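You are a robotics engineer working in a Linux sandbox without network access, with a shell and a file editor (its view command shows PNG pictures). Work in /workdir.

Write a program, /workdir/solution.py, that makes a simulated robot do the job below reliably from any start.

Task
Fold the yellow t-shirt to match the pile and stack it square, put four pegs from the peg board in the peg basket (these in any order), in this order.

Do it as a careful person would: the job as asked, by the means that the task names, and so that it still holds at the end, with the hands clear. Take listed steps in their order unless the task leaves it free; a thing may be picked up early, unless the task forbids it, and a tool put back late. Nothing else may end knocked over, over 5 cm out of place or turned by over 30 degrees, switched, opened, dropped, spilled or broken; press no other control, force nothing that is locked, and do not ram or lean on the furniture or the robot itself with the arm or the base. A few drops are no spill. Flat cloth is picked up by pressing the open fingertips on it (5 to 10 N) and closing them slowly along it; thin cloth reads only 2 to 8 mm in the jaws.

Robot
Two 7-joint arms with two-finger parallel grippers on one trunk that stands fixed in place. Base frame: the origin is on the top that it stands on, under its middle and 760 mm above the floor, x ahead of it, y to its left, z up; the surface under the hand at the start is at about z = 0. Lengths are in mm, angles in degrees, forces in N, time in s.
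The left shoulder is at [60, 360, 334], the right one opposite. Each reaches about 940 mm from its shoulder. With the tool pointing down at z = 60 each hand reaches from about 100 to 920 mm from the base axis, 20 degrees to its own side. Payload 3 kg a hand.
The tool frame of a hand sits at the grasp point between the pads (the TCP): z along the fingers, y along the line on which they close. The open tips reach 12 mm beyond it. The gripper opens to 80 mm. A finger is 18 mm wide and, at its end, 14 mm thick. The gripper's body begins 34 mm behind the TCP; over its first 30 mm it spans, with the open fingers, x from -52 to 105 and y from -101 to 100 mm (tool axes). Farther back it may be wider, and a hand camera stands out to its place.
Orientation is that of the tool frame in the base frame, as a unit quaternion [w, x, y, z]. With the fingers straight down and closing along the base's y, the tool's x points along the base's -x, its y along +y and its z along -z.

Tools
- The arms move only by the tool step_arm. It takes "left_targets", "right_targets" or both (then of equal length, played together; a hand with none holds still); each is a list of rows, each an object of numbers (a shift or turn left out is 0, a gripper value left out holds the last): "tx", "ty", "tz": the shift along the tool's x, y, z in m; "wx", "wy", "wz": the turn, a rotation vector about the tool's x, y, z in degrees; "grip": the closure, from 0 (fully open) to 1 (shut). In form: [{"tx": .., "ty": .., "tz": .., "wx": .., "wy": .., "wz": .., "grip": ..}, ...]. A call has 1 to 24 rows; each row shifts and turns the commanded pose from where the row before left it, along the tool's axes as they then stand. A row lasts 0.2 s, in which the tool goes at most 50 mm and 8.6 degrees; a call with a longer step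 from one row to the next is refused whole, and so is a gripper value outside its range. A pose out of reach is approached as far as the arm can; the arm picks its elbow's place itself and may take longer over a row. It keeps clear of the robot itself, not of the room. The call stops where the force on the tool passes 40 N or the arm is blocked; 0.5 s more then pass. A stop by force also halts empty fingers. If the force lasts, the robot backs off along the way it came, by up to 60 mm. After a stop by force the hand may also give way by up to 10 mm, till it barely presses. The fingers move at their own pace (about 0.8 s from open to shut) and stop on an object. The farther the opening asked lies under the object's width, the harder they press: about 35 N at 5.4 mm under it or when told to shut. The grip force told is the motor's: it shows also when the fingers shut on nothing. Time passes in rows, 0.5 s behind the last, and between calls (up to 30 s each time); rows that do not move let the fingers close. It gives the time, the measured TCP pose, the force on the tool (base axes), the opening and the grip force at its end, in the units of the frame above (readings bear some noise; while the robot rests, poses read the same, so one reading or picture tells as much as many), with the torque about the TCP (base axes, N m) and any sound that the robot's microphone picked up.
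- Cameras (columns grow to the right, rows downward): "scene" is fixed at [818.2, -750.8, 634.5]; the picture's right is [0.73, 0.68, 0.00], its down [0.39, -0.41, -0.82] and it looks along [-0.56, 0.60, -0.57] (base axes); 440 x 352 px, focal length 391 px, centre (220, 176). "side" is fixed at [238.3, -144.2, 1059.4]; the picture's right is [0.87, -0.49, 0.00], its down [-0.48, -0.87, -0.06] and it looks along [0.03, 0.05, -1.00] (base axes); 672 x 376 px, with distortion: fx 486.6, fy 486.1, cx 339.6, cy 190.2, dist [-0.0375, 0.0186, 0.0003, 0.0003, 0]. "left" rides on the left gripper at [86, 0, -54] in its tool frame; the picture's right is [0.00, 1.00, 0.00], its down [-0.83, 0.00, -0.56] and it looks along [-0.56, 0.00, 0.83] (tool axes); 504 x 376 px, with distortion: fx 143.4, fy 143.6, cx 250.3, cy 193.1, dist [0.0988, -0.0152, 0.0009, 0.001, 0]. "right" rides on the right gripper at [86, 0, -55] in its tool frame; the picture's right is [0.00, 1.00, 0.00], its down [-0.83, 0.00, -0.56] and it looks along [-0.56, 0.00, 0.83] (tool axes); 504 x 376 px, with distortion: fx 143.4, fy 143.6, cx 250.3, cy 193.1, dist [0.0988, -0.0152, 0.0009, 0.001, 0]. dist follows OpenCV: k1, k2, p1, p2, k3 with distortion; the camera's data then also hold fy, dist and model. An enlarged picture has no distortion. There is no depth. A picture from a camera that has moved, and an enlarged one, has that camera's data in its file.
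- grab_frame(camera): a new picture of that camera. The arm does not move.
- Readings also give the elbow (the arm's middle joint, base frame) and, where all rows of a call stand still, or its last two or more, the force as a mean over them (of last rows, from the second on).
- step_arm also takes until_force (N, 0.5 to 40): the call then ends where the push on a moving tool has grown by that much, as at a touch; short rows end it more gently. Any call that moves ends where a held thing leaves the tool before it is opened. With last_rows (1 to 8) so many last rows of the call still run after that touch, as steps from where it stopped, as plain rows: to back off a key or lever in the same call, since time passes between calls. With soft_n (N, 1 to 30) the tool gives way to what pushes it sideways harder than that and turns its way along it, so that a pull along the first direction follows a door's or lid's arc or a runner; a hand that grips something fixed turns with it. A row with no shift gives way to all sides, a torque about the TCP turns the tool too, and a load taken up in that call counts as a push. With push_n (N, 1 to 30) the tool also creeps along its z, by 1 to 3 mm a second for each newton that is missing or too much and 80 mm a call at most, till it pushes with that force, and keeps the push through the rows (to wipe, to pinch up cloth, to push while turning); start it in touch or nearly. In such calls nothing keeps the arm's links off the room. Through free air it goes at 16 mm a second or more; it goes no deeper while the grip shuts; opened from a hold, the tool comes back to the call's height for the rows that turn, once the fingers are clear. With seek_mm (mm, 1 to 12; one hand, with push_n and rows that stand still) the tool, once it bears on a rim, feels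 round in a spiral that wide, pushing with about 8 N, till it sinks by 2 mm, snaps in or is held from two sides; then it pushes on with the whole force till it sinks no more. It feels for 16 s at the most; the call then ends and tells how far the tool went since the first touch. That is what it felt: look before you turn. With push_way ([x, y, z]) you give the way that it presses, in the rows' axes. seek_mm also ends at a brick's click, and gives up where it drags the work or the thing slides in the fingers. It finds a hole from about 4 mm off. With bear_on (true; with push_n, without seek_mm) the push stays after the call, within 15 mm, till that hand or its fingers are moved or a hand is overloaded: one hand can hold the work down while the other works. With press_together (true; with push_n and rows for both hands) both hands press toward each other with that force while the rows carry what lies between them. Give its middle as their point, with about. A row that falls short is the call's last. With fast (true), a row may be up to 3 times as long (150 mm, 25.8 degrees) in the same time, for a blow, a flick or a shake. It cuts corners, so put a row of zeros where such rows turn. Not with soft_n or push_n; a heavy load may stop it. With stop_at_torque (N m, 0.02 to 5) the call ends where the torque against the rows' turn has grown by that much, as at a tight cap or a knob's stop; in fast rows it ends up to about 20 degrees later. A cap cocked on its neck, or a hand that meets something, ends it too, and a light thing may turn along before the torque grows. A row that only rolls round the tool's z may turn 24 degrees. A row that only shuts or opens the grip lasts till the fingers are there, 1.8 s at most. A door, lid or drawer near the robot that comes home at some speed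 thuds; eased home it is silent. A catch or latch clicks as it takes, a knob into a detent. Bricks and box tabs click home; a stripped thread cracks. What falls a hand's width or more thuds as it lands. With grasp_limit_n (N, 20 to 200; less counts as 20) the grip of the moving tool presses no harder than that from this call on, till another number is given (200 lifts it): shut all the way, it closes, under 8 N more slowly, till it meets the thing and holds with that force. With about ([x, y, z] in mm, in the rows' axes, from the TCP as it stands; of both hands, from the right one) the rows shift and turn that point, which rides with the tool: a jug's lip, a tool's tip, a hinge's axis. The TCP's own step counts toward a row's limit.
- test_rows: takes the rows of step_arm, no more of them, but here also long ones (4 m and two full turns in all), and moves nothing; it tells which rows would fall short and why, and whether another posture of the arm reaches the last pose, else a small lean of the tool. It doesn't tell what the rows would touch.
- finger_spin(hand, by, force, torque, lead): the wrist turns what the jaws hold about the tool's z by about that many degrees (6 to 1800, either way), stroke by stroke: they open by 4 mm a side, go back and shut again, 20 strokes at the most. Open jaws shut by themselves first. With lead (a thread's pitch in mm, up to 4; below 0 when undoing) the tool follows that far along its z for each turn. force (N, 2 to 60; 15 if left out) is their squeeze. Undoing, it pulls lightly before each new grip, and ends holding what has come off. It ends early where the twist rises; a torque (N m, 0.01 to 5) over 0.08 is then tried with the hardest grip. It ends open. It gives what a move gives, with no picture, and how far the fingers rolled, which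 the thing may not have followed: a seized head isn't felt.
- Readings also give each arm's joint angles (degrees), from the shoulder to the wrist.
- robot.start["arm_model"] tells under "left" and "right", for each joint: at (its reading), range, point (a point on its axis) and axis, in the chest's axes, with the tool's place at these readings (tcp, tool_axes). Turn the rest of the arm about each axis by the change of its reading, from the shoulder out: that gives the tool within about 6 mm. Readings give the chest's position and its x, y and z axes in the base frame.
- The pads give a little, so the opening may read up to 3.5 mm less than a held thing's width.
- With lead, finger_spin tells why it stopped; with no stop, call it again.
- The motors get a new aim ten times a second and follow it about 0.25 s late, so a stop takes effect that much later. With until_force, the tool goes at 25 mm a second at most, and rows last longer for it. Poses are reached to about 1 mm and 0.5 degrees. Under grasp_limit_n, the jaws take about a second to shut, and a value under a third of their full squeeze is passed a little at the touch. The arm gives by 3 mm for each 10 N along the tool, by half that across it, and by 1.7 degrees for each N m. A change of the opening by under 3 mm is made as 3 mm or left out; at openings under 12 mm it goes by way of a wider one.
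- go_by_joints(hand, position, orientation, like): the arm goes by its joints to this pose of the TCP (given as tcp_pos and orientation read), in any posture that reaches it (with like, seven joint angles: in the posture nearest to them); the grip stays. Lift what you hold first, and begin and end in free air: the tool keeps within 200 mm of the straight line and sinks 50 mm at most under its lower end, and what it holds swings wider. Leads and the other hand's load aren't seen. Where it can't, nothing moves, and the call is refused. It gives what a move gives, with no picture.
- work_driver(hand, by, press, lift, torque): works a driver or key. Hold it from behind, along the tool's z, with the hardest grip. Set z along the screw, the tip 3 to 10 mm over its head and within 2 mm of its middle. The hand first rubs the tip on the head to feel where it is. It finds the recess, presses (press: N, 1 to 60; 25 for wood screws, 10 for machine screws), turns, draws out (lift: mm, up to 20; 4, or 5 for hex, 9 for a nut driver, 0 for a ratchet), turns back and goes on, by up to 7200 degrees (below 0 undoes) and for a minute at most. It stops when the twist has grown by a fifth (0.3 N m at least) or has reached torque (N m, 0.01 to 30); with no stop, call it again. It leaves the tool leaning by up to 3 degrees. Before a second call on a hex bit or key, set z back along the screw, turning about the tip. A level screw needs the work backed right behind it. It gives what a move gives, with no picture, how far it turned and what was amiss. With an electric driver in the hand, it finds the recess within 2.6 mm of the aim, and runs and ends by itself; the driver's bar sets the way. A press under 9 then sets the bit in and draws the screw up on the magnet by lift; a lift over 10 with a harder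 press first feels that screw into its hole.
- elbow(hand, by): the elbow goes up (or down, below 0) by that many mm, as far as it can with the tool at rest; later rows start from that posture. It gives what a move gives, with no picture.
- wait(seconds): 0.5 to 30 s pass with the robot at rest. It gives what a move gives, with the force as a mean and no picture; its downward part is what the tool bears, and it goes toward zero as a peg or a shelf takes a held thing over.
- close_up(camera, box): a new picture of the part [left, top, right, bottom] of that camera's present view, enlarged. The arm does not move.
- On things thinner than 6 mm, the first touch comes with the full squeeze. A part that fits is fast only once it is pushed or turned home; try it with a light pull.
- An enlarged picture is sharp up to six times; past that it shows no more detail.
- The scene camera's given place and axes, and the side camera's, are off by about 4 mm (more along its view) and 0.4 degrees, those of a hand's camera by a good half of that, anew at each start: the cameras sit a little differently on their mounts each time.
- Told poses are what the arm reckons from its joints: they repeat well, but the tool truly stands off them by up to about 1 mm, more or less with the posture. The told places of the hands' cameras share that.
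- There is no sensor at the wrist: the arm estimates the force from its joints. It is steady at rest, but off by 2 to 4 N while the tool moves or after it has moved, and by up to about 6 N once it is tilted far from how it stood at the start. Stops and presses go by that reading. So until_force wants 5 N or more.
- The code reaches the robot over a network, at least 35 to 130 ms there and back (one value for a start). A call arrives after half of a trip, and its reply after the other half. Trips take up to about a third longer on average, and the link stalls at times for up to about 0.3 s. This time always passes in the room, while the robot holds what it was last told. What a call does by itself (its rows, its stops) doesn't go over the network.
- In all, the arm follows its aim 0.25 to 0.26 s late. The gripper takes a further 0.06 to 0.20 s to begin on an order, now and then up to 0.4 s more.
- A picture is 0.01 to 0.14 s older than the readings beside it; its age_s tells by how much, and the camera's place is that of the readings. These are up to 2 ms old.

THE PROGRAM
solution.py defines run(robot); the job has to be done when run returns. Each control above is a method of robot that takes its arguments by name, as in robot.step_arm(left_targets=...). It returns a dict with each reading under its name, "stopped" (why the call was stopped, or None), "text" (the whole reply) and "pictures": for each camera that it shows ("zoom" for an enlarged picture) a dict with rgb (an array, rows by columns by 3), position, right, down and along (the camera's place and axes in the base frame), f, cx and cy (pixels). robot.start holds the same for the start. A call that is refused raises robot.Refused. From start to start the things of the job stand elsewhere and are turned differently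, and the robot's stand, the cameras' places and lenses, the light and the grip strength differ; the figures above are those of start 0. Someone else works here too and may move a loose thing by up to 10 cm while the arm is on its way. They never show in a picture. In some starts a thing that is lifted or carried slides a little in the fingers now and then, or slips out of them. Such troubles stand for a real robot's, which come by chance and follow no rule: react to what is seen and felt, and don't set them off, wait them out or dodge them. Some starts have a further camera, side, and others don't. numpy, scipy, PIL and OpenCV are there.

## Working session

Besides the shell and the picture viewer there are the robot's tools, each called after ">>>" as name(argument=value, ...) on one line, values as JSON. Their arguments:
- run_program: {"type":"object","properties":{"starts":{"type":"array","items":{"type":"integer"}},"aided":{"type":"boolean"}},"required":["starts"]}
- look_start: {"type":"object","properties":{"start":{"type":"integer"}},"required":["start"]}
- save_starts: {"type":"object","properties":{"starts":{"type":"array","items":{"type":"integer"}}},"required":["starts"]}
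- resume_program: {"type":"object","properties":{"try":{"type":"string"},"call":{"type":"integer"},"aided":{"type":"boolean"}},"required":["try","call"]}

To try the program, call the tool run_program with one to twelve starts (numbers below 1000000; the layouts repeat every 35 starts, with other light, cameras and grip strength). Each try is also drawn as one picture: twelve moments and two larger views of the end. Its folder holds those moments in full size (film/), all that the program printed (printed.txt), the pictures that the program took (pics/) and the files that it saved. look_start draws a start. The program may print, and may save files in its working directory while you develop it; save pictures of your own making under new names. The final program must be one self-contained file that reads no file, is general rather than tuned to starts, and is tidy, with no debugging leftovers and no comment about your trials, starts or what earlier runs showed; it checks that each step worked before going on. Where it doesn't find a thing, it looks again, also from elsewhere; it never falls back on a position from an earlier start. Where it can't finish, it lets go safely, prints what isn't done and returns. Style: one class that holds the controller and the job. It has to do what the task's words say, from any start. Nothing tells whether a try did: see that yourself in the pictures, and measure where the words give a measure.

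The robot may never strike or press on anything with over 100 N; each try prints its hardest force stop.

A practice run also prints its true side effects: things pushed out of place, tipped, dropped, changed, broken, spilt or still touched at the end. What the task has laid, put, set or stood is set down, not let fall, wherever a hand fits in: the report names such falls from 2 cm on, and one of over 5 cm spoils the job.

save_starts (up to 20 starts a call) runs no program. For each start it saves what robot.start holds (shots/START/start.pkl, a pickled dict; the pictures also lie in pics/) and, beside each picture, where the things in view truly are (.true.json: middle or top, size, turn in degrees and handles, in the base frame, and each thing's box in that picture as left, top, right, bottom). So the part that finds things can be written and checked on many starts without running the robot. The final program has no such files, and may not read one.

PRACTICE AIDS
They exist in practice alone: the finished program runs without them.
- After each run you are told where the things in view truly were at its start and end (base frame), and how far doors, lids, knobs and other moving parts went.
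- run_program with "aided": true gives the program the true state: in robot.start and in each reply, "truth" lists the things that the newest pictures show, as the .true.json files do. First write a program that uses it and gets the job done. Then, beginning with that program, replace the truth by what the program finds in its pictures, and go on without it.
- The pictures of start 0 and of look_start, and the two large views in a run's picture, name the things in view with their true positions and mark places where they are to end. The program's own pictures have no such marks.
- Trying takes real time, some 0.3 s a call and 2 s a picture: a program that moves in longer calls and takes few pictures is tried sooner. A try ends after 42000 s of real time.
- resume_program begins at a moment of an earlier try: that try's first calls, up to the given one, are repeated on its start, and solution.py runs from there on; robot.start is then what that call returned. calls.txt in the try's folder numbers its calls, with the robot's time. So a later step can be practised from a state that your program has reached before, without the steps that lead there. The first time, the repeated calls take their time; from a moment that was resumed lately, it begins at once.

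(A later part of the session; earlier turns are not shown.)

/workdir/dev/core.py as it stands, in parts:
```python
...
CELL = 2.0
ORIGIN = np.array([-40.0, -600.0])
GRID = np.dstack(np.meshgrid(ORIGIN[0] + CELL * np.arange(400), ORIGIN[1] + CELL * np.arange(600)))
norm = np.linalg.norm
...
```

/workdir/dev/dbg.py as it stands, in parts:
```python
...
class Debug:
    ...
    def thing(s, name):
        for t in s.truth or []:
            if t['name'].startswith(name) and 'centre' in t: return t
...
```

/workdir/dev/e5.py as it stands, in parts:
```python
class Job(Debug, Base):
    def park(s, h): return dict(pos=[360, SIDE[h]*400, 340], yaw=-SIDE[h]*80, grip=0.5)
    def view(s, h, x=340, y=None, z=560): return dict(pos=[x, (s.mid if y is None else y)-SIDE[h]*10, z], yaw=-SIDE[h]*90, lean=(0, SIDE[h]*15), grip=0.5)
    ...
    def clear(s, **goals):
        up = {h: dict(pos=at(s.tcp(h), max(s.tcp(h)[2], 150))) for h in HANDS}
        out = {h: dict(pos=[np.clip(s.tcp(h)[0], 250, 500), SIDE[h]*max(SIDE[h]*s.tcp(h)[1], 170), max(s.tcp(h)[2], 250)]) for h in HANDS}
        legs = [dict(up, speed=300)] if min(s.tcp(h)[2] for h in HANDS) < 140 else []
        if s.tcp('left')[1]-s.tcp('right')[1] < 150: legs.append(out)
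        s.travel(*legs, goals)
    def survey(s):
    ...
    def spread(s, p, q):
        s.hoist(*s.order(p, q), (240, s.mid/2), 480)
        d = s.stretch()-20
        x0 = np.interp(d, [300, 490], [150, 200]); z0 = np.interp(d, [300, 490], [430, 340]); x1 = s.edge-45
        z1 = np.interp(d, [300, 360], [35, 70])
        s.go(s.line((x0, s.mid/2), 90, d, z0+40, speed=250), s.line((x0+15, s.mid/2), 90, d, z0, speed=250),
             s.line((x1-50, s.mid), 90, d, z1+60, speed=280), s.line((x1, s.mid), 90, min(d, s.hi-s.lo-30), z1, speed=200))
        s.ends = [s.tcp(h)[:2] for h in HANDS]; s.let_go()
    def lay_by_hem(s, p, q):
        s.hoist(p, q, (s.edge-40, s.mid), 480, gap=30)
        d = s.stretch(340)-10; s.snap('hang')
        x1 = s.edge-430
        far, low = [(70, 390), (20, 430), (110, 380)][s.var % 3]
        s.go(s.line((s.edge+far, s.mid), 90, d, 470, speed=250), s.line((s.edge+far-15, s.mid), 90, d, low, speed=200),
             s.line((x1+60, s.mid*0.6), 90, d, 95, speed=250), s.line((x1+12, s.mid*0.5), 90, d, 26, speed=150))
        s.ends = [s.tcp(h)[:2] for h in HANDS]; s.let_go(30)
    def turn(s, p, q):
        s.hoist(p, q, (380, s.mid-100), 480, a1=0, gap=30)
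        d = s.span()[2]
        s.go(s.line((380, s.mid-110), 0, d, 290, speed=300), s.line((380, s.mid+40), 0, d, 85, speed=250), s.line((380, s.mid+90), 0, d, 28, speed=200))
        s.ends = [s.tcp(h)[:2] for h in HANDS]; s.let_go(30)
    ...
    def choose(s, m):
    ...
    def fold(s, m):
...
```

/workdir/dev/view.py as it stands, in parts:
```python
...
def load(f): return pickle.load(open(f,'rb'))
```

```bash
cd /workdir; cat > dev/fake.py <<'E'
"""dry run: kinematic fake robot, checks row limits, reach and rough clearance"""
import sys, os, pickle, numpy as np, traceback
sys.path.insert(0,'/workdir/dev'); import kin
from scipy.spatial.transform import Rotation as Rot
class Refused(Exception): pass
def balls(h,q):
    p,R,pts,ax=kin.fk(h,q); B=[]
    def seg(a,b,r,tag,n=6):
        for t in np.linspace(0,1,n): B.append((*(a+(b-a)*t),r,tag))
    seg(pts[0]-[0,0,300],pts[0],75,0); seg(pts[0]-ax[1]*60,pts[0]+ax[1]*60,62,0,3)
    seg(pts[0],pts[3],62,1); seg(pts[3],pts[4],55,2); seg(pts[4],p-R[:,2]*210,48,3,3); seg(p-R[:,2]*270,p-R[:,2]*120,47,3,4)
    seg(p+R@[-10,-68,-70],p+R@[-10,68,-70],38,4); seg(p+R@[50,0,-70],p+R@[78,0,-62],27,4,2)
    return np.array(B)
def where():
    return '>'.join(f.name for f in traceback.extract_stack() if f.name not in ('<module>','go','play','step_arm','where','check','run','travel'))
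class Fake:
    Refused=Refused
    def __init__(s, start, pics=None):
        s.start=pickle.load(open(f'/workdir/shots/{start}/start.pkl','rb')); s.r=dict(s.start); s.pics=pics; s.q={h:np.array(s.r[h+'_joint angles']) for h in ('left','right')}; s.said=set()
    def check(s):
        A,B=balls('left',s.q['left']),balls('right',s.q['right']); out=[]
        D=np.linalg.norm(A[:,None,:3]-B[None,:,:3],axis=2)-A[:,None,3]-B[None,:,3]; i,j=np.unravel_index(D.argmin(),D.shape)
        out.append((D.min(),'arms L%d R%d'%(A[i,4],B[j,4])))
        for n,X in (('L',A),('R',B)):
            out.append(((np.hypot(X[:,0],X[:,1])-X[:,3]-25).min(),n+' pole'))
            a,b=X[X[:,4]<=1],X[X[:,4]>=3]; out.append(((np.linalg.norm(a[:,None,:3]-b[None,:,:3],axis=2)-a[:,None,3]-b[None,:,3]).min(),n+' self'))
        return min(out)
    def step_arm(s, **k):
        r=dict(s.r); S={}; worst=(1e9,); bad=None
        for h in ('left','right'):
            if k.get(h+'_targets'):
                w,x,y,z=r[h+'_orientation']; S[h]=[np.array(r[h+'_tcp_pos']),Rot.from_quat([x,y,z,w]).as_matrix()]; n=len(k[h+'_targets']); assert n<=24
        for i in range(n):
            for h in S:
                row=k[h+'_targets'][i]; p,R=S[h]
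                t=np.array([row.get(a,0) for a in ('tx','ty','tz')])*1000; w=np.array([row.get(a,0) for a in ('wx','wy','wz')]); m=3 if k.get('fast') else 1
                assert np.linalg.norm(t)<=50*m and np.linalg.norm(w)<=8.6*m,(t,w)
                assert not (k.get('fast') and 'push_n' in k)
                p=p+R@t; R=R@Rot.from_rotvec(w,degrees=True).as_matrix(); q=s.q[h].copy(); q[0]+=q[2]*.3*np.cos(np.radians(q[1])); q[2]*=.7; s.q[h],e=kin.ik(h,p,R,q,margin=1); S[h]=[p,R]
                if e>3 and (not bad or e>bad[0]): bad=(e.round(),h,p.round(),s.q[h].round())
                if 'grip' in row: r[h+'_gripper_width']=max(4,80*(1-row['grip'])); r[h+'_grip_force']=33*(row['grip']>.9)
            c=s.check()
            if c[0]<worst[0]: worst=(*c,[S[h][0].round() for h in S])
            if 'until_force' in k and len(S)==2 and np.linalg.norm(S['left'][0]-S['right'][0])>getattr(s,'taut',1e9): r['stopped']='as was asked'; break
        else: r['stopped']=None
        if bad: print('REACH',where(),*bad)
        if worst[0]<25: print('CLOSE',where(),round(worst[0]),*worst[1:])
        for h,(p,R) in S.items():
            if 'push_n' in k: p=np.r_[p[:2],15]
            x,y,z,w=Rot.from_matrix(R).as_quat(); r[h+'_tcp_pos']=p; r[h+'_orientation']=[w,x,y,z]; r[h+'_joint angles']=s.q[h].round()
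        r['time_s']+=n*0.2+0.65+2.5*('push_n' in k); r['text']=''; s.r=r; return r
    def go_by_joints(s,hand,position,orientation,like):
        w,x,y,z=orientation; s.q[hand],e=kin.ik(hand,np.array(position),Rot.from_quat([x,y,z,w]).as_matrix(),like); print('JOINTS',where(),hand,np.round(position),s.q[hand].round(),round(e))
        s.r=dict(s.r,**{hand+'_tcp_pos':position,hand+'_orientation':orientation,hand+'_joint angles':s.q[hand]}); return s.r
    def wait(s,seconds): s.r=dict(s.r,time_s=s.r['time_s']+seconds); return s.r
    def close_up(s,camera,box):
        p,t=s.pics(s,camera); return dict(pictures={'zoom':p,camera:p},truth=t)
    def grab_frame(s,camera): return s.close_up(camera,None)
E
cat dev/core.py dev/dbg.py dev/e5.py > solution.py
cat > tmp/dry5.py <<'E'
import sys,os,pickle,numpy as np,cv2
sys.path[:0]=['/workdir','/workdir/dev']; os.makedirs('/workdir/tmp/dry',exist_ok=True); os.chdir('/workdir/tmp/dry')
from fake import Fake; import solution as S; from solution import *
def poly(P):
    m=np.zeros(GRID.shape[:2],np.uint8); cv2.fillPoly(m,[np.round((np.array(P)-ORIGIN)/CELL).astype(np.int32)],1); return m>0
half=[(0,155),(260,155),(237,181),(310,236),(390,130),(420,55)]
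for st,pile in ((9,((320,330),30)),(1,((432,273),-18)),(26,((330,390),-10)),(4,((432,390),25))):
    d=pickle.load(open(f'/workdir/runs/007_start{st}/01_survey.pkl','rb')); hf=pickle.load(open(f'/workdir/runs/007_start{st}/06_half.pkl','rb'))
    cur=[d]; r=Fake(st,lambda s,c:(cur[0]['pic'],cur[0]['truth'])); j=Job(r); j.var=st; j.survey(); print('==',st,j.edge,j.lo,j.hi)
    j.ends=None; m=j.look('a'); p=j.choose(m); print(p, j.thing('yellow')['own_corners']); r.taut=480; j.spread(*p); print('t',r.r['time_s'])
    if st!=1:
        cur[0]=hf; m=j.look('b'); p=j.choose(m); print(p); r.taut=300; j.spread(*p)
    j.look('c'); r.taut=290; j.lay_by_hem(np.array([250,j.mid+140]),np.array([250,j.mid-140])); print('t',r.r['time_s'])
    j.look('c'); j.turn(*j.ends); j.look('d'); j.lay_by_hem(*sorted(j.ends,key=lambda p:p[0])); j.look('e'); print('t',r.r['time_s'])
    o=np.array([j.edge-430,j.mid/2]); m=poly([o+p for p in half]+[o+(v,-u) for v,u in half[::-1]])
    j.truth=[dict(name='yellow',centre=0,own_corners=[[*(o+p),0] for p in ((0,155),(0,-155),(310,236),(310,-236))],neck=[*(o+(410,0)),0],lies_open=1,top_z=0)]
    ms=[m&(GRID[...,1]<o[1]+95),m&(abs(GRID[...,1]-o[1])<95),m&(abs(GRID[...,1]-o[1])<95)&(GRID[...,0]>o[0]+191)]
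    def look(n,z=0): j.clear(left=j.view('left'),right=j.park('right')); return ms.pop(0)
    def pl(n='p'): j.clear(left=j.view('left',380,300,480),right=j.park('right')); return np.array(pile[0],float),pile[1],229,189
    j.look=look; j.pile=pl; j.fold(m); print('t',r.r['time_s'])
E
python tmp/dry5.py
```

```text
== 9 572.0 -170.0 244.0
(array([417.2044792 ,  -5.90963348]), array([237.74855017,  65.13852823])) [[312.0, -13.0, 1.0], [309.0, 39.0, 1.0], [308.0, 137.0, 1.0], [387.0, -16.0, 1.0]]
t 23.950000000000003
(array([354.00087989, -22.25562382]), array([ 506.70061006, -179.10470758]))
JOINTS lay_by_hem>hoist>pinch>repose>go_by_joints left [250. 177. 140.] [106. -95. -87. 170. -87.  97.   6.] 10
t 65.35000000000001
REACH look>clear 12.0 right [ 223. -217.  213.] [-15. -98.  66. 173.  63. 103. -96.]
CLOSE look>clear 22 R self [array([247.,  95., 355.]), array([ 257., -263.,  245.])]
REACH turn>hoist>pinch 12.0 right [ 223. -217.  207.] [-13. -98.  69. 173.  64. 101. -94.]
JOINTS turn>hoist>pinch>repose>go_by_joints left [154. 162. 140.] [130. -95. -85. 170. -78. 107.  32.] 15
JOINTS turn>hoist>pinch>repose>go_by_joints right [ 154. -125.  140.] [131. -80. -82. 170. -77.  88.  30.] 0
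REACH turn>hoist>pinch 3.0 left [154. 162.  95.] [126. -90. -96. 173. -90. 100.  29.]
REACH turn>hoist 16.0 left [524. -63. 480.] [ 163.  -45.  -86.   78.  -46.   99. -112.]
REACH look>clear 12.0 right [ 223. -216.  213.] [-15. -98.  66. 173.  63. 103. -96.]
CLOSE look>clear 22 R self [array([247.,  94., 355.]), array([ 257., -262.,  245.])]
t 104.75000000000001
JOINTS fold>flip>pinch>repose>go_by_joints left [154. 161. 140.] [130. -95. -85. 170. -78. 107.  31.] 15
REACH fold>flip>pinch 8.0 right [ 223. -215.  207.] [103. -98. -67. 173. -66. 107.  10.]
JOINTS fold>flip>pinch>repose>go_by_joints right [ 154. -123.  140.] [130. -73. -81. 170. -74.  82.  29.] 0
CLOSE fold>flip 24 R pole [array([450.,  47.,  32.]), array([154., -30.,  32.])]
CLOSE fold>flip>let_go 24 R pole [array([450.,  47.,  32.]), array([154., -30.,  32.])]
CLOSE fold>look>clear 24 R pole [array([450.,  47.,  91.]), array([154., -30.,  91.])]
JOINTS fold>flip>pinch>repose>go_by_joints right [155. -60. 140.] [108. -21. -45. 170. -31.  29.   4.] 0
REACH fold>flip 47.0 left [210.  96. 122.] [163.  30. -84. 163.  76.  32. -84.]
CLOSE fold>flip -47 L pole [array([491.,  95., 101.]), array([488., -62., 100.])]
CLOSE fold>flip>let_go -27 L pole [array([507.,  95.,  45.]), array([504., -62.,  45.])]
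CLOSE fold>pl>clear -21 L pole [array([507.,  95.,  98.]), array([504., -62.,  98.])]
JOINTS fold>pl>clear>repose>go_by_joints left [380. 290. 480.] [ 14. -39.   5. 133. -11.  91. -72.] 0
CLOSE fold 13 L self [array([165., 326., 309.]), array([239., 197., 309.])]
CLOSE fold 14 L self [array([175., 332., 277.]), array([250., 203., 277.])]
t 168.24999999999997
== 1 626.0 -310.0 184.0
(array([ 448.68860763, -136.98854458]), array([295.57884356,   1.53743493])) [[439.0, -65.0, 2.0], [384.0, -71.0, 1.0], [332.0, 29.0, 1.0], [428.0, -148.0, 1.0]]
t 23.750000000000004
REACH lay_by_hem>hoist>pinch 7.0 right [ 268. -236.  173.] [ -25.  -98.   79.  173.   77.   99. -107.]
JOINTS lay_by_hem>hoist>pinch>repose>go_by_joints right [ 250. -203.  140.] [103. -95. -86. 170. -85. 101.   4.] 19
REACH lay_by_hem>hoist>pinch 5.0 right [ 250. -203.   95.] [100. -72. -93. 173. -90.  76.   3.]
t 43.25
JOINTS look>clear>repose>go_by_joints left [340. -73. 560.] [ 59.   5.   2.  77.  -8. 111. -31.] 0
REACH turn>hoist>pinch 12.0 right [ 233. -213.  173.] [-14. -98.  79. 173.  73. 100. -96.]
JOINTS turn>hoist>pinch>repose>go_by_joints right [ 208. -175.  140.] [116. -95. -85. 170. -82. 103.  17.] 18
REACH turn>hoist>pinch 5.0 right [ 208. -175.   95.] [113. -78. -94. 173. -90.  85.  15.]
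CLOSE turn>hoist 19 R self [array([299.,  78., 240.]), array([ 155., -170.,  240.])]
JOINTS look>clear>repose>go_by_joints left [340. -73. 560.] [ 59.   5.   2.  77.  -8. 111. -31.] 0
t 82.05000000000001
REACH fold>flip>pinch 12.0 right [ 233. -211.  173.] [-14. -98.  79. 173.  74. 100. -96.]
CLOSE fold>flip>pinch 14 arms L4 R4 [array([ 449., -191.,  280.]), array([ 259., -249.,  207.])]
JOINTS fold>flip>pinch>repose>go_by_joints right [ 208. -173.  140.] [116. -95. -85. 170. -83. 103.  17.] 17
REACH fold>flip>pinch 4.0 right [ 208. -173.   95.] [113. -78. -94. 173. -90.  84.  15.]
JOINTS fold>flip>pinch>repose>go_by_joints right [ 209. -110.  140.] [115. -46. -74. 170. -66.  50.  13.] 0
t 145.75
== 26 624.0 -192.0 250.0
(array([283.07404659,  80.63594189]), array([464.69990818,  18.89424294])) [[392.0, 93.0, 1.0], [395.0, 41.0, 1.0], [396.0, -57.0, 1.0], [317.0, 96.0, 1.0]]
t 24.350000000000005
(array([401.15571118, 112.87121665]), array([ 455.21599376, -190.58941351]))
JOINTS lay_by_hem>hoist>pinch>repose>go_by_joints left [250. 169. 140.] [107. -95. -87. 170. -88.  96.   7.] 8
REACH lay_by_hem 5.0 right [ 238. -127.   72.] [ 45.   0.   7. 173.  -0.   7. -37.]
t 65.75000000000001
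JOINTS look>clear>repose>go_by_joints right [ 360. -400.  340.] [ -8. -47.  -0. 158.  -0.  68. -88.] 0
REACH turn>hoist>pinch 3.0 right [ 232. -174.  173.] [-11. -98.  79. 173.  80. 100. -92.]
JOINTS turn>hoist>pinch>repose>go_by_joints left [206. 158. 140.] [118. -95. -86. 170. -84. 101.  18.] 14
JOINTS turn>hoist>pinch>repose>go_by_joints right [ 206. -129.  140.] [119. -95. -88. 170. -88.  96.  19.] 5
REACH lay_by_hem 5.0 right [ 238. -127.   72.] [ 47.   0.   5. 173.  -0.   7. -37.]
JOINTS look>clear>repose>go_by_joints right [ 360. -400.  340.] [ -8. -47.  -0. 158.  -0.  68. -88.] 0
t 105.15
JOINTS fold>flip>pinch>repose>go_by_joints left [206. 157. 140.] [118. -95. -86. 170. -84. 100.  18.] 13
JOINTS fold>flip>pinch>repose>go_by_joints right [ 206. -127.  140.] [119. -95. -88. 170. -88.  96.  19.] 4
CLOSE fold 1 arms L0 R4 [array([199., 489., 309.]), array([173., 342., 309.])]
CLOSE fold -4 arms L0 R4 [array([211., 487., 277.]), array([185., 340., 277.])]
t 168.04999999999995
== 4 572.0 -240.0 252.0
(array([414.40640446, -33.56115173]), array([228.99615132,  28.42187796])) [[342.0, 43.0, 1.0], [345.0, -9.0, 1.0], [346.0, -107.0, 1.0], [267.0, 46.0, 1.0]]
t 23.55
(array([284.42799089, 133.92304399]), array([524.44339194, 251.16757067]))
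t 64.55000000000001
REACH look>clear 11.0 right [ 223. -227.  213.] [-16. -98.  66. 173.  61. 103. -97.]
CLOSE look>clear 20 R self [array([247.,  71., 355.]), array([ 257., -270.,  245.])]
REACH turn>hoist>pinch 18.0 right [ 223. -227.  207.] [-15. -98.  68. 173.  63. 102. -96.]
CLOSE turn>hoist>pinch 23 R self [array([247.,  71., 350.]), array([ 257., -270.,  240.])]
JOINTS turn>hoist>pinch>repose>go_by_joints left [154. 147. 140.] [130. -95. -85. 170. -81. 104.  31.] 13
JOINTS turn>hoist>pinch>repose>go_by_joints right [ 154. -141.  140.] [131. -95. -85. 170. -82. 103.  31.] 12
REACH turn>hoist 70.0 left [524. -94. 480.] [ 163.  -48.  -83.   76.  -51.   98. -107.]
REACH turn 56.0 left [524. -96. 432.] [ 163.  -52.  -84.   81.  -54.   95. -105.]
REACH look>clear 11.0 right [ 223. -227.  213.] [-16. -98.  66. 173.  61. 103. -97.]
CLOSE look>clear 21 R self [array([247.,  71., 355.]), array([ 257., -270.,  245.])]
t 103.15
JOINTS fold>flip>pinch>repose>go_by_joints left [154. 145. 140.] [130. -95. -85. 170. -81. 104.  31.] 12
REACH fold>flip>pinch 18.0 right [ 223. -226.  207.] [-15. -98.  68. 173.  63. 102. -96.]
CLOSE fold>flip>pinch 16 arms L4 R4 [array([ 413., -144.,  280.]), array([ 223., -226.,  207.])]
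JOINTS fold>flip>pinch>repose>go_by_joints right [ 154. -139.  140.] [131. -95. -85. 170. -82. 102.  31.] 12
REACH fold>flip>pinch 4.0 right [ 223. -183.  207.] [105. -98. -69. 173. -70. 101.  11.]
JOINTS fold>flip>pinch>repose>go_by_joints right [155. -74. 140.] [122. -33. -65. 170. -53.  38.  16.] 0
REACH fold 10.0 right [412. 300. 324.] [ 56.  56.  10.  33.  -0. 102. -52.]
REACH fold 15.0 right [473. 328. 177.] [ 57.  65.   4.  37.  -0.  82. -56.]
t 166.44999999999993
```

```bash
cd /workdir; ls; wc -l dev/*.py; cat dev/core.py
```

```text
dev
mo.py
mont.py
pics
runs
shots
solution.py
start0
tmp
  249 dev/core.py
  190 dev/core_old.py
   37 dev/dbg.py
   17 dev/e1.py
   26 dev/e2.py
   19 dev/e3.py
   79 dev/e4.py
  192 dev/e5.py
   58 dev/fake.py
   36 dev/kin.py
   64 dev/lib0.py
   14 dev/view.py
  981 total
import numpy as np
import cv2
from scipy import ndimage as ndi
from scipy.spatial.transform import Rotation as Rot

HANDS = ('left', 'right')
SIDE = {'left': 1.0, 'right': -1.0}
OTHER = {'left': 'right', 'right': 'left'}
SHOULDER = {'left': np.array([60.0, 360.0]), 'right': np.array([60.0, -360.0])}
CELL = 2.0
ORIGIN = np.array([-40.0, -600.0])
GRID = np.dstack(np.meshgrid(ORIGIN[0] + CELL * np.arange(400), ORIGIN[1] + CELL * np.arange(600)))
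norm = np.linalg.norm


def unit(v):
    v = np.asarray(v, float)
    return v / max(norm(v), 1e-9)


def heading(deg):
    return np.array([np.cos(np.radians(deg)), np.sin(np.radians(deg))])


def angle(v):
    return float(np.degrees(np.arctan2(v[1], v[0])))


def wrap(deg, near=0.0, period=360):
    return near + (deg - near + period / 2) % period - period / 2


def at(xy, z):
    return np.array([xy[0], xy[1], z], float)


def disc(mm):
    n = 2 * int(round(mm / CELL)) + 1
    return cv2.getStructuringElement(cv2.MORPH_ELLIPSE, (n, n))


def grow(mask, mm):
    op = cv2.dilate if mm > 0 else cv2.erode
    return op(mask.astype(np.uint8), disc(abs(mm))) > 0


def parts(mask, least=0.0):
    labels, n = ndi.label(mask)
    sizes = np.bincount(labels.ravel(), minlength=n + 1)[1:] * CELL ** 2
    return [labels == i + 1 for i in np.argsort(-sizes) if sizes[i] >= least]


def sample(plan, points):
    cells = (np.asarray(points, float) - ORIGIN) / CELL
    return ndi.map_coordinates(plan.astype(np.float32), [np.atleast_1d(cells[..., 1]), np.atleast_1d(cells[..., 0])],
                               order=1).reshape(cells.shape[:-1])


def outline(mask):
    rings = cv2.findContours(mask.astype(np.uint8), cv2.RETR_EXTERNAL, cv2.CHAIN_APPROX_NONE)[0]
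    return max(rings, key=len)[:, 0] * CELL + ORIGIN


def corners(mask, radius=30):
    """Convex corners of a shape: (tip, unit vector inward, share of a disc round the tip that is filled)."""
    ring, kernel = outline(mask), disc(radius).astype(np.float32)
    filled = sample(cv2.filter2D(mask.astype(np.float32), -1, kernel / kernel.sum()), ring)
    found, points = [], GRID[mask]
    for i in np.argsort(filled):
        if filled[i] < 0.43 and filled[i] <= filled[norm(ring - ring[i], axis=1) < radius].min():
            if all(norm(ring[i] - c[0]) > radius for c in found):
                near = points[norm(points - ring[i], axis=1) < 1.3 * radius]
                found.append((ring[i], unit(near.mean(0) - ring[i]), filled[i]))
    return found


def rectangle(mask, near, span=25):
    """Middle, direction, length and width of the rectangle that a shape's sides follow."""
    points, ring, best = GRID[mask], outline(mask), None
    for a in near + np.arange(-span, span + 0.1, 0.5):
        axes = np.array([heading(a), heading(a + 90)])
        low, high = np.percentile(points @ axes.T, [5, 95], axis=0)
        middle, half = (low + high) / 2, (high - low) / 1.8
        miss = np.minimum(abs((abs(ring @ axes.T - middle) - half).max(1)), 10).mean()
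        if best is None or miss < best[0]:
            best = miss, middle @ axes, a, 2 * half[0], 2 * half[1]
    return best[1:]


def project(pic, points):
    d = np.asarray(points, float) - pic['position']
    depth = d @ pic['along']
    depth = np.where(depth > 1.0, depth, np.nan)
    x, y = d @ pic['right'] / depth, d @ pic['down'] / depth
    if pic.get('dist') is not None:
        k1, k2, p1, p2, k3 = pic['dist']
        r = x * x + y * y
        k = np.where(r < 4.5, 1 + r * (k1 + r * (k2 + r * k3)), np.nan)
        x, y = x * k + 2 * p1 * x * y + p2 * (r + 2 * x * x), y * k + p1 * (r + 2 * y * y) + 2 * p2 * x * y
    return np.stack([pic['cx'] + pic['f'] * x, pic['cy'] + pic.get('fy', pic['f']) * y], -1)


def flatten(pic, z, grid=GRID):
    uv = project(pic, np.dstack([grid, np.full(grid.shape[:2], float(z))]))
    uv = np.nan_to_num(uv, nan=-9.0).astype(np.float32) - 0.5
    h, w = pic['rgb'].shape[:2]
    seen = (uv[..., 0] >= 0) & (uv[..., 0] <= w - 1) & (uv[..., 1] >= 0) & (uv[..., 1] <= h - 1)
    return cv2.remap(pic['rgb'], uv[..., 0], uv[..., 1], cv2.INTER_LINEAR).astype(np.float32), seen


class Trouble(Exception):
    pass


class Base:
    def __init__(self, robot):
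        self.robot = robot
        self.pose, self.yaw = {}, {h: -SIDE[h] * 90 for h in HANDS}
        self.read(robot.start)

    def note(self, *a): pass
    def keep(self, *a, **k): pass

    def read(self, reply):
        self.reading = reply
        for h in HANDS:
            w, x, y, z = reply[h + '_orientation']
            R = Rot.from_quat([x, y, z, w]).as_matrix()
            self.pose[h] = (np.array(reply[h + '_tcp_pos'], float), R)
            self.yaw[h] = wrap(angle(R[:2, 1] + [R[1, 0], -R[0, 0]]) - 90, -SIDE[h] * 90)

    def tcp(self, hand):
        return self.pose[hand][0]

    @staticmethod
    def reach_lean(hand, pos):
        out = np.asarray(pos[:2]) - SHOULDER[hand]
        far = np.interp(pos[2], [200, 400, 560, 650], [750, 700, 600, 520])
        near = np.interp(pos[2], [200, 450], [270, 170])
        return unit(out) * (np.clip((norm(out) - far) * 0.2, 0, 35) - np.clip((near - norm(out)) * 0.25, 0, 35))

    def attitude(self, hand, pos, yaw, lean=None):
        lean = self.reach_lean(hand, pos) if lean is None else lean
        turn = Rot.from_rotvec([lean[1], -lean[0], 0], degrees=True) * Rot.from_euler('z', yaw, degrees=True)
        return turn.as_matrix() @ np.diag([-1.0, 1.0, -1.0])

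    def go(self, *legs, **options):
        """Each leg: {hand: dict(pos, yaw, lean, grip), 'speed': mm/s, 'rows': least}."""
        hands = [h for h in HANDS if any(h in leg for leg in legs)]
        tracks = {h: [] for h in hands}
        now = {h: (*self.pose[h], self.yaw[h]) for h in hands}
        for leg in legs:
            n, spans = leg.get('rows', 1), {}
            for h in hands:
                goal = leg.get(h, {})
                p, R, was = now[h]
                q, yaw = np.array(goal.get('pos', p), float), goal.get('yaw', was)
                Q = self.attitude(h, q, yaw, goal.get('lean')) if 'yaw' in goal else R
                spin = Rot.from_euler('z', yaw - was, degrees=True).as_matrix()
                rest = Rot.from_matrix((spin @ R).T @ Q).as_rotvec(degrees=True)
                n = max(n, norm(q - p) / (0.2 * leg.get('speed', 450)), (abs(yaw - was) + norm(rest)) / 22)
                spans[h] = (p, R, q, yaw - was, rest, goal.get('grip'))
                now[h] = (q, Q, yaw)
            n = int(np.ceil(n))
            for h, (p, R, q, turn, rest, grip) in spans.items():
                for s in np.arange(1, n + 1) / n:
                    spin = Rot.from_euler('z', turn * s, degrees=True).as_matrix()
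                    tracks[h].append((p + (q - p) * s, spin @ R @ Rot.from_rotvec(rest * s, degrees=True).as_matrix(), grip))
        self.play(tracks, **options)

    def play(self, tracks, **options):
        total = len(next(iter(tracks.values())))
        for first in range(0, total, 24):
            args, goals = dict(options), {}
            for h, track in tracks.items():
                p, R = self.pose[h]
                rows = args[h + '_targets'] = []
                for q, Q, grip in track[first:first + 24]:
                    shift = R.T @ (q - p) / 1000
                    turn = Rot.from_matrix(R.T @ Q).as_rotvec(degrees=True)
                    if norm(shift) > 0.049 or norm(turn) > 8.4:
                        args['fast'] = True
                    rows.append(dict(zip(('tx', 'ty', 'tz', 'wx', 'wy', 'wz'), np.round(np.r_[shift, turn], 7).tolist())))
                    if grip is not None:
                        rows[-1]['grip'] = float(grip)
                    p, R = q, Q
                goals[h] = p
            self.read(self.robot.step_arm(**args))
            self.note('step', {k: v for k, v in args.items() if 'targets' not in k}, len(rows), goals)
            stopped = self.reading['stopped']
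            if stopped and 'until_force' in options and 'as was asked' in stopped:
                return
            if stopped:
                raise Trouble(stopped)
            if 'push_n' not in options and any(norm(self.tcp(h) - goals[h]) > 15 for h in tracks):
                raise Trouble('an arm fell short of its goal')

    def repose(self, hand, pos, yaw, lean=None, **_):
        """Go to a pose by the joints, ending with the elbow upright."""
        bearing = angle(np.asarray(pos[:2]) - SHOULDER[hand])
        like = [-SIDE[hand] * bearing, 0, 0, 125, 0, 50, SIDE[hand] * (yaw - bearing)]
        x, y, z, w = Rot.from_matrix(self.attitude(hand, pos, yaw, lean)).as_quat()
        try:
            self.read(self.robot.go_by_joints(hand=hand, position=[float(v) for v in pos],
                                              orientation=[float(v) for v in (w, x, y, z)], like=[float(v) for v in like]))
            self.note('step', 'joints', hand, {hand: pos})
        except self.robot.Refused as why:
            self.note('refused', hand, str(why))
        return norm(self.tcp(hand) - pos) < 15

    def travel(self, *legs):
        """Move empty hands through free air, and mend an arm's posture if it has twisted."""
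        goals = {h: legs[-1][h] for h in HANDS if h in legs[-1]}
        try:
            self.go(*legs)
        except Trouble:
            if self.reading['stopped']:
                raise
        for _ in range(2):
            for h, goal in goals.items():
                joints = self.reading[h + '_joint angles']
                if norm(self.tcp(h) - goal['pos']) > 15 or abs(joints[2]) > 75 or abs(joints[4]) > 75:
                    self.repose(h, **goal)
            if all(norm(self.tcp(h) - goal['pos']) <= 15 for h, goal in goals.items()):
                return
        raise Trouble('a hand cannot get to its place')

    def photo(self, hand, points):
        p, R = self.pose[hand]
        lens = self.robot.start['pictures'][hand]
        cam = dict(lens, position=p + R @ [86, 0, -54.5], right=R @ [0, 1, 0], down=R @ [-0.827, 0, -0.562], along=R @ [-0.562, 0, 0.827])
        uv = project(cam, points)
        low = np.clip(np.nanmin(uv, 0), 2, [440, 260])
        high = np.clip(np.nanmax(uv, 0), low + 40, [502, 330])
        reply = self.robot.close_up(camera=hand, box=[int(v) for v in (*low, *high)])
        self.truth = reply.get('truth')
        return reply['pictures']['zoom']

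    @staticmethod
    def tones(image, seen):
        bright = image.max(2)
        dark = seen & (bright < np.percentile(bright[seen], 25))
        table = np.median(image[dark], 0) + 8
        cast = (table / table.mean()) ** 0.7
        r, g, b = np.moveaxis(cv2.GaussianBlur(image, (0, 0), 0.6) / cast, 2, 0)
        level = table.mean() - 8
        warm = seen & (r - b > 0.36 * r) & (r - b > 0.45 * level + 8)
        blue = seen & (b - r > 0.22 * b) & (b > 1.3 * level + 10)
        return warm, blue, (g - b) / np.maximum(r - b, 1)
```

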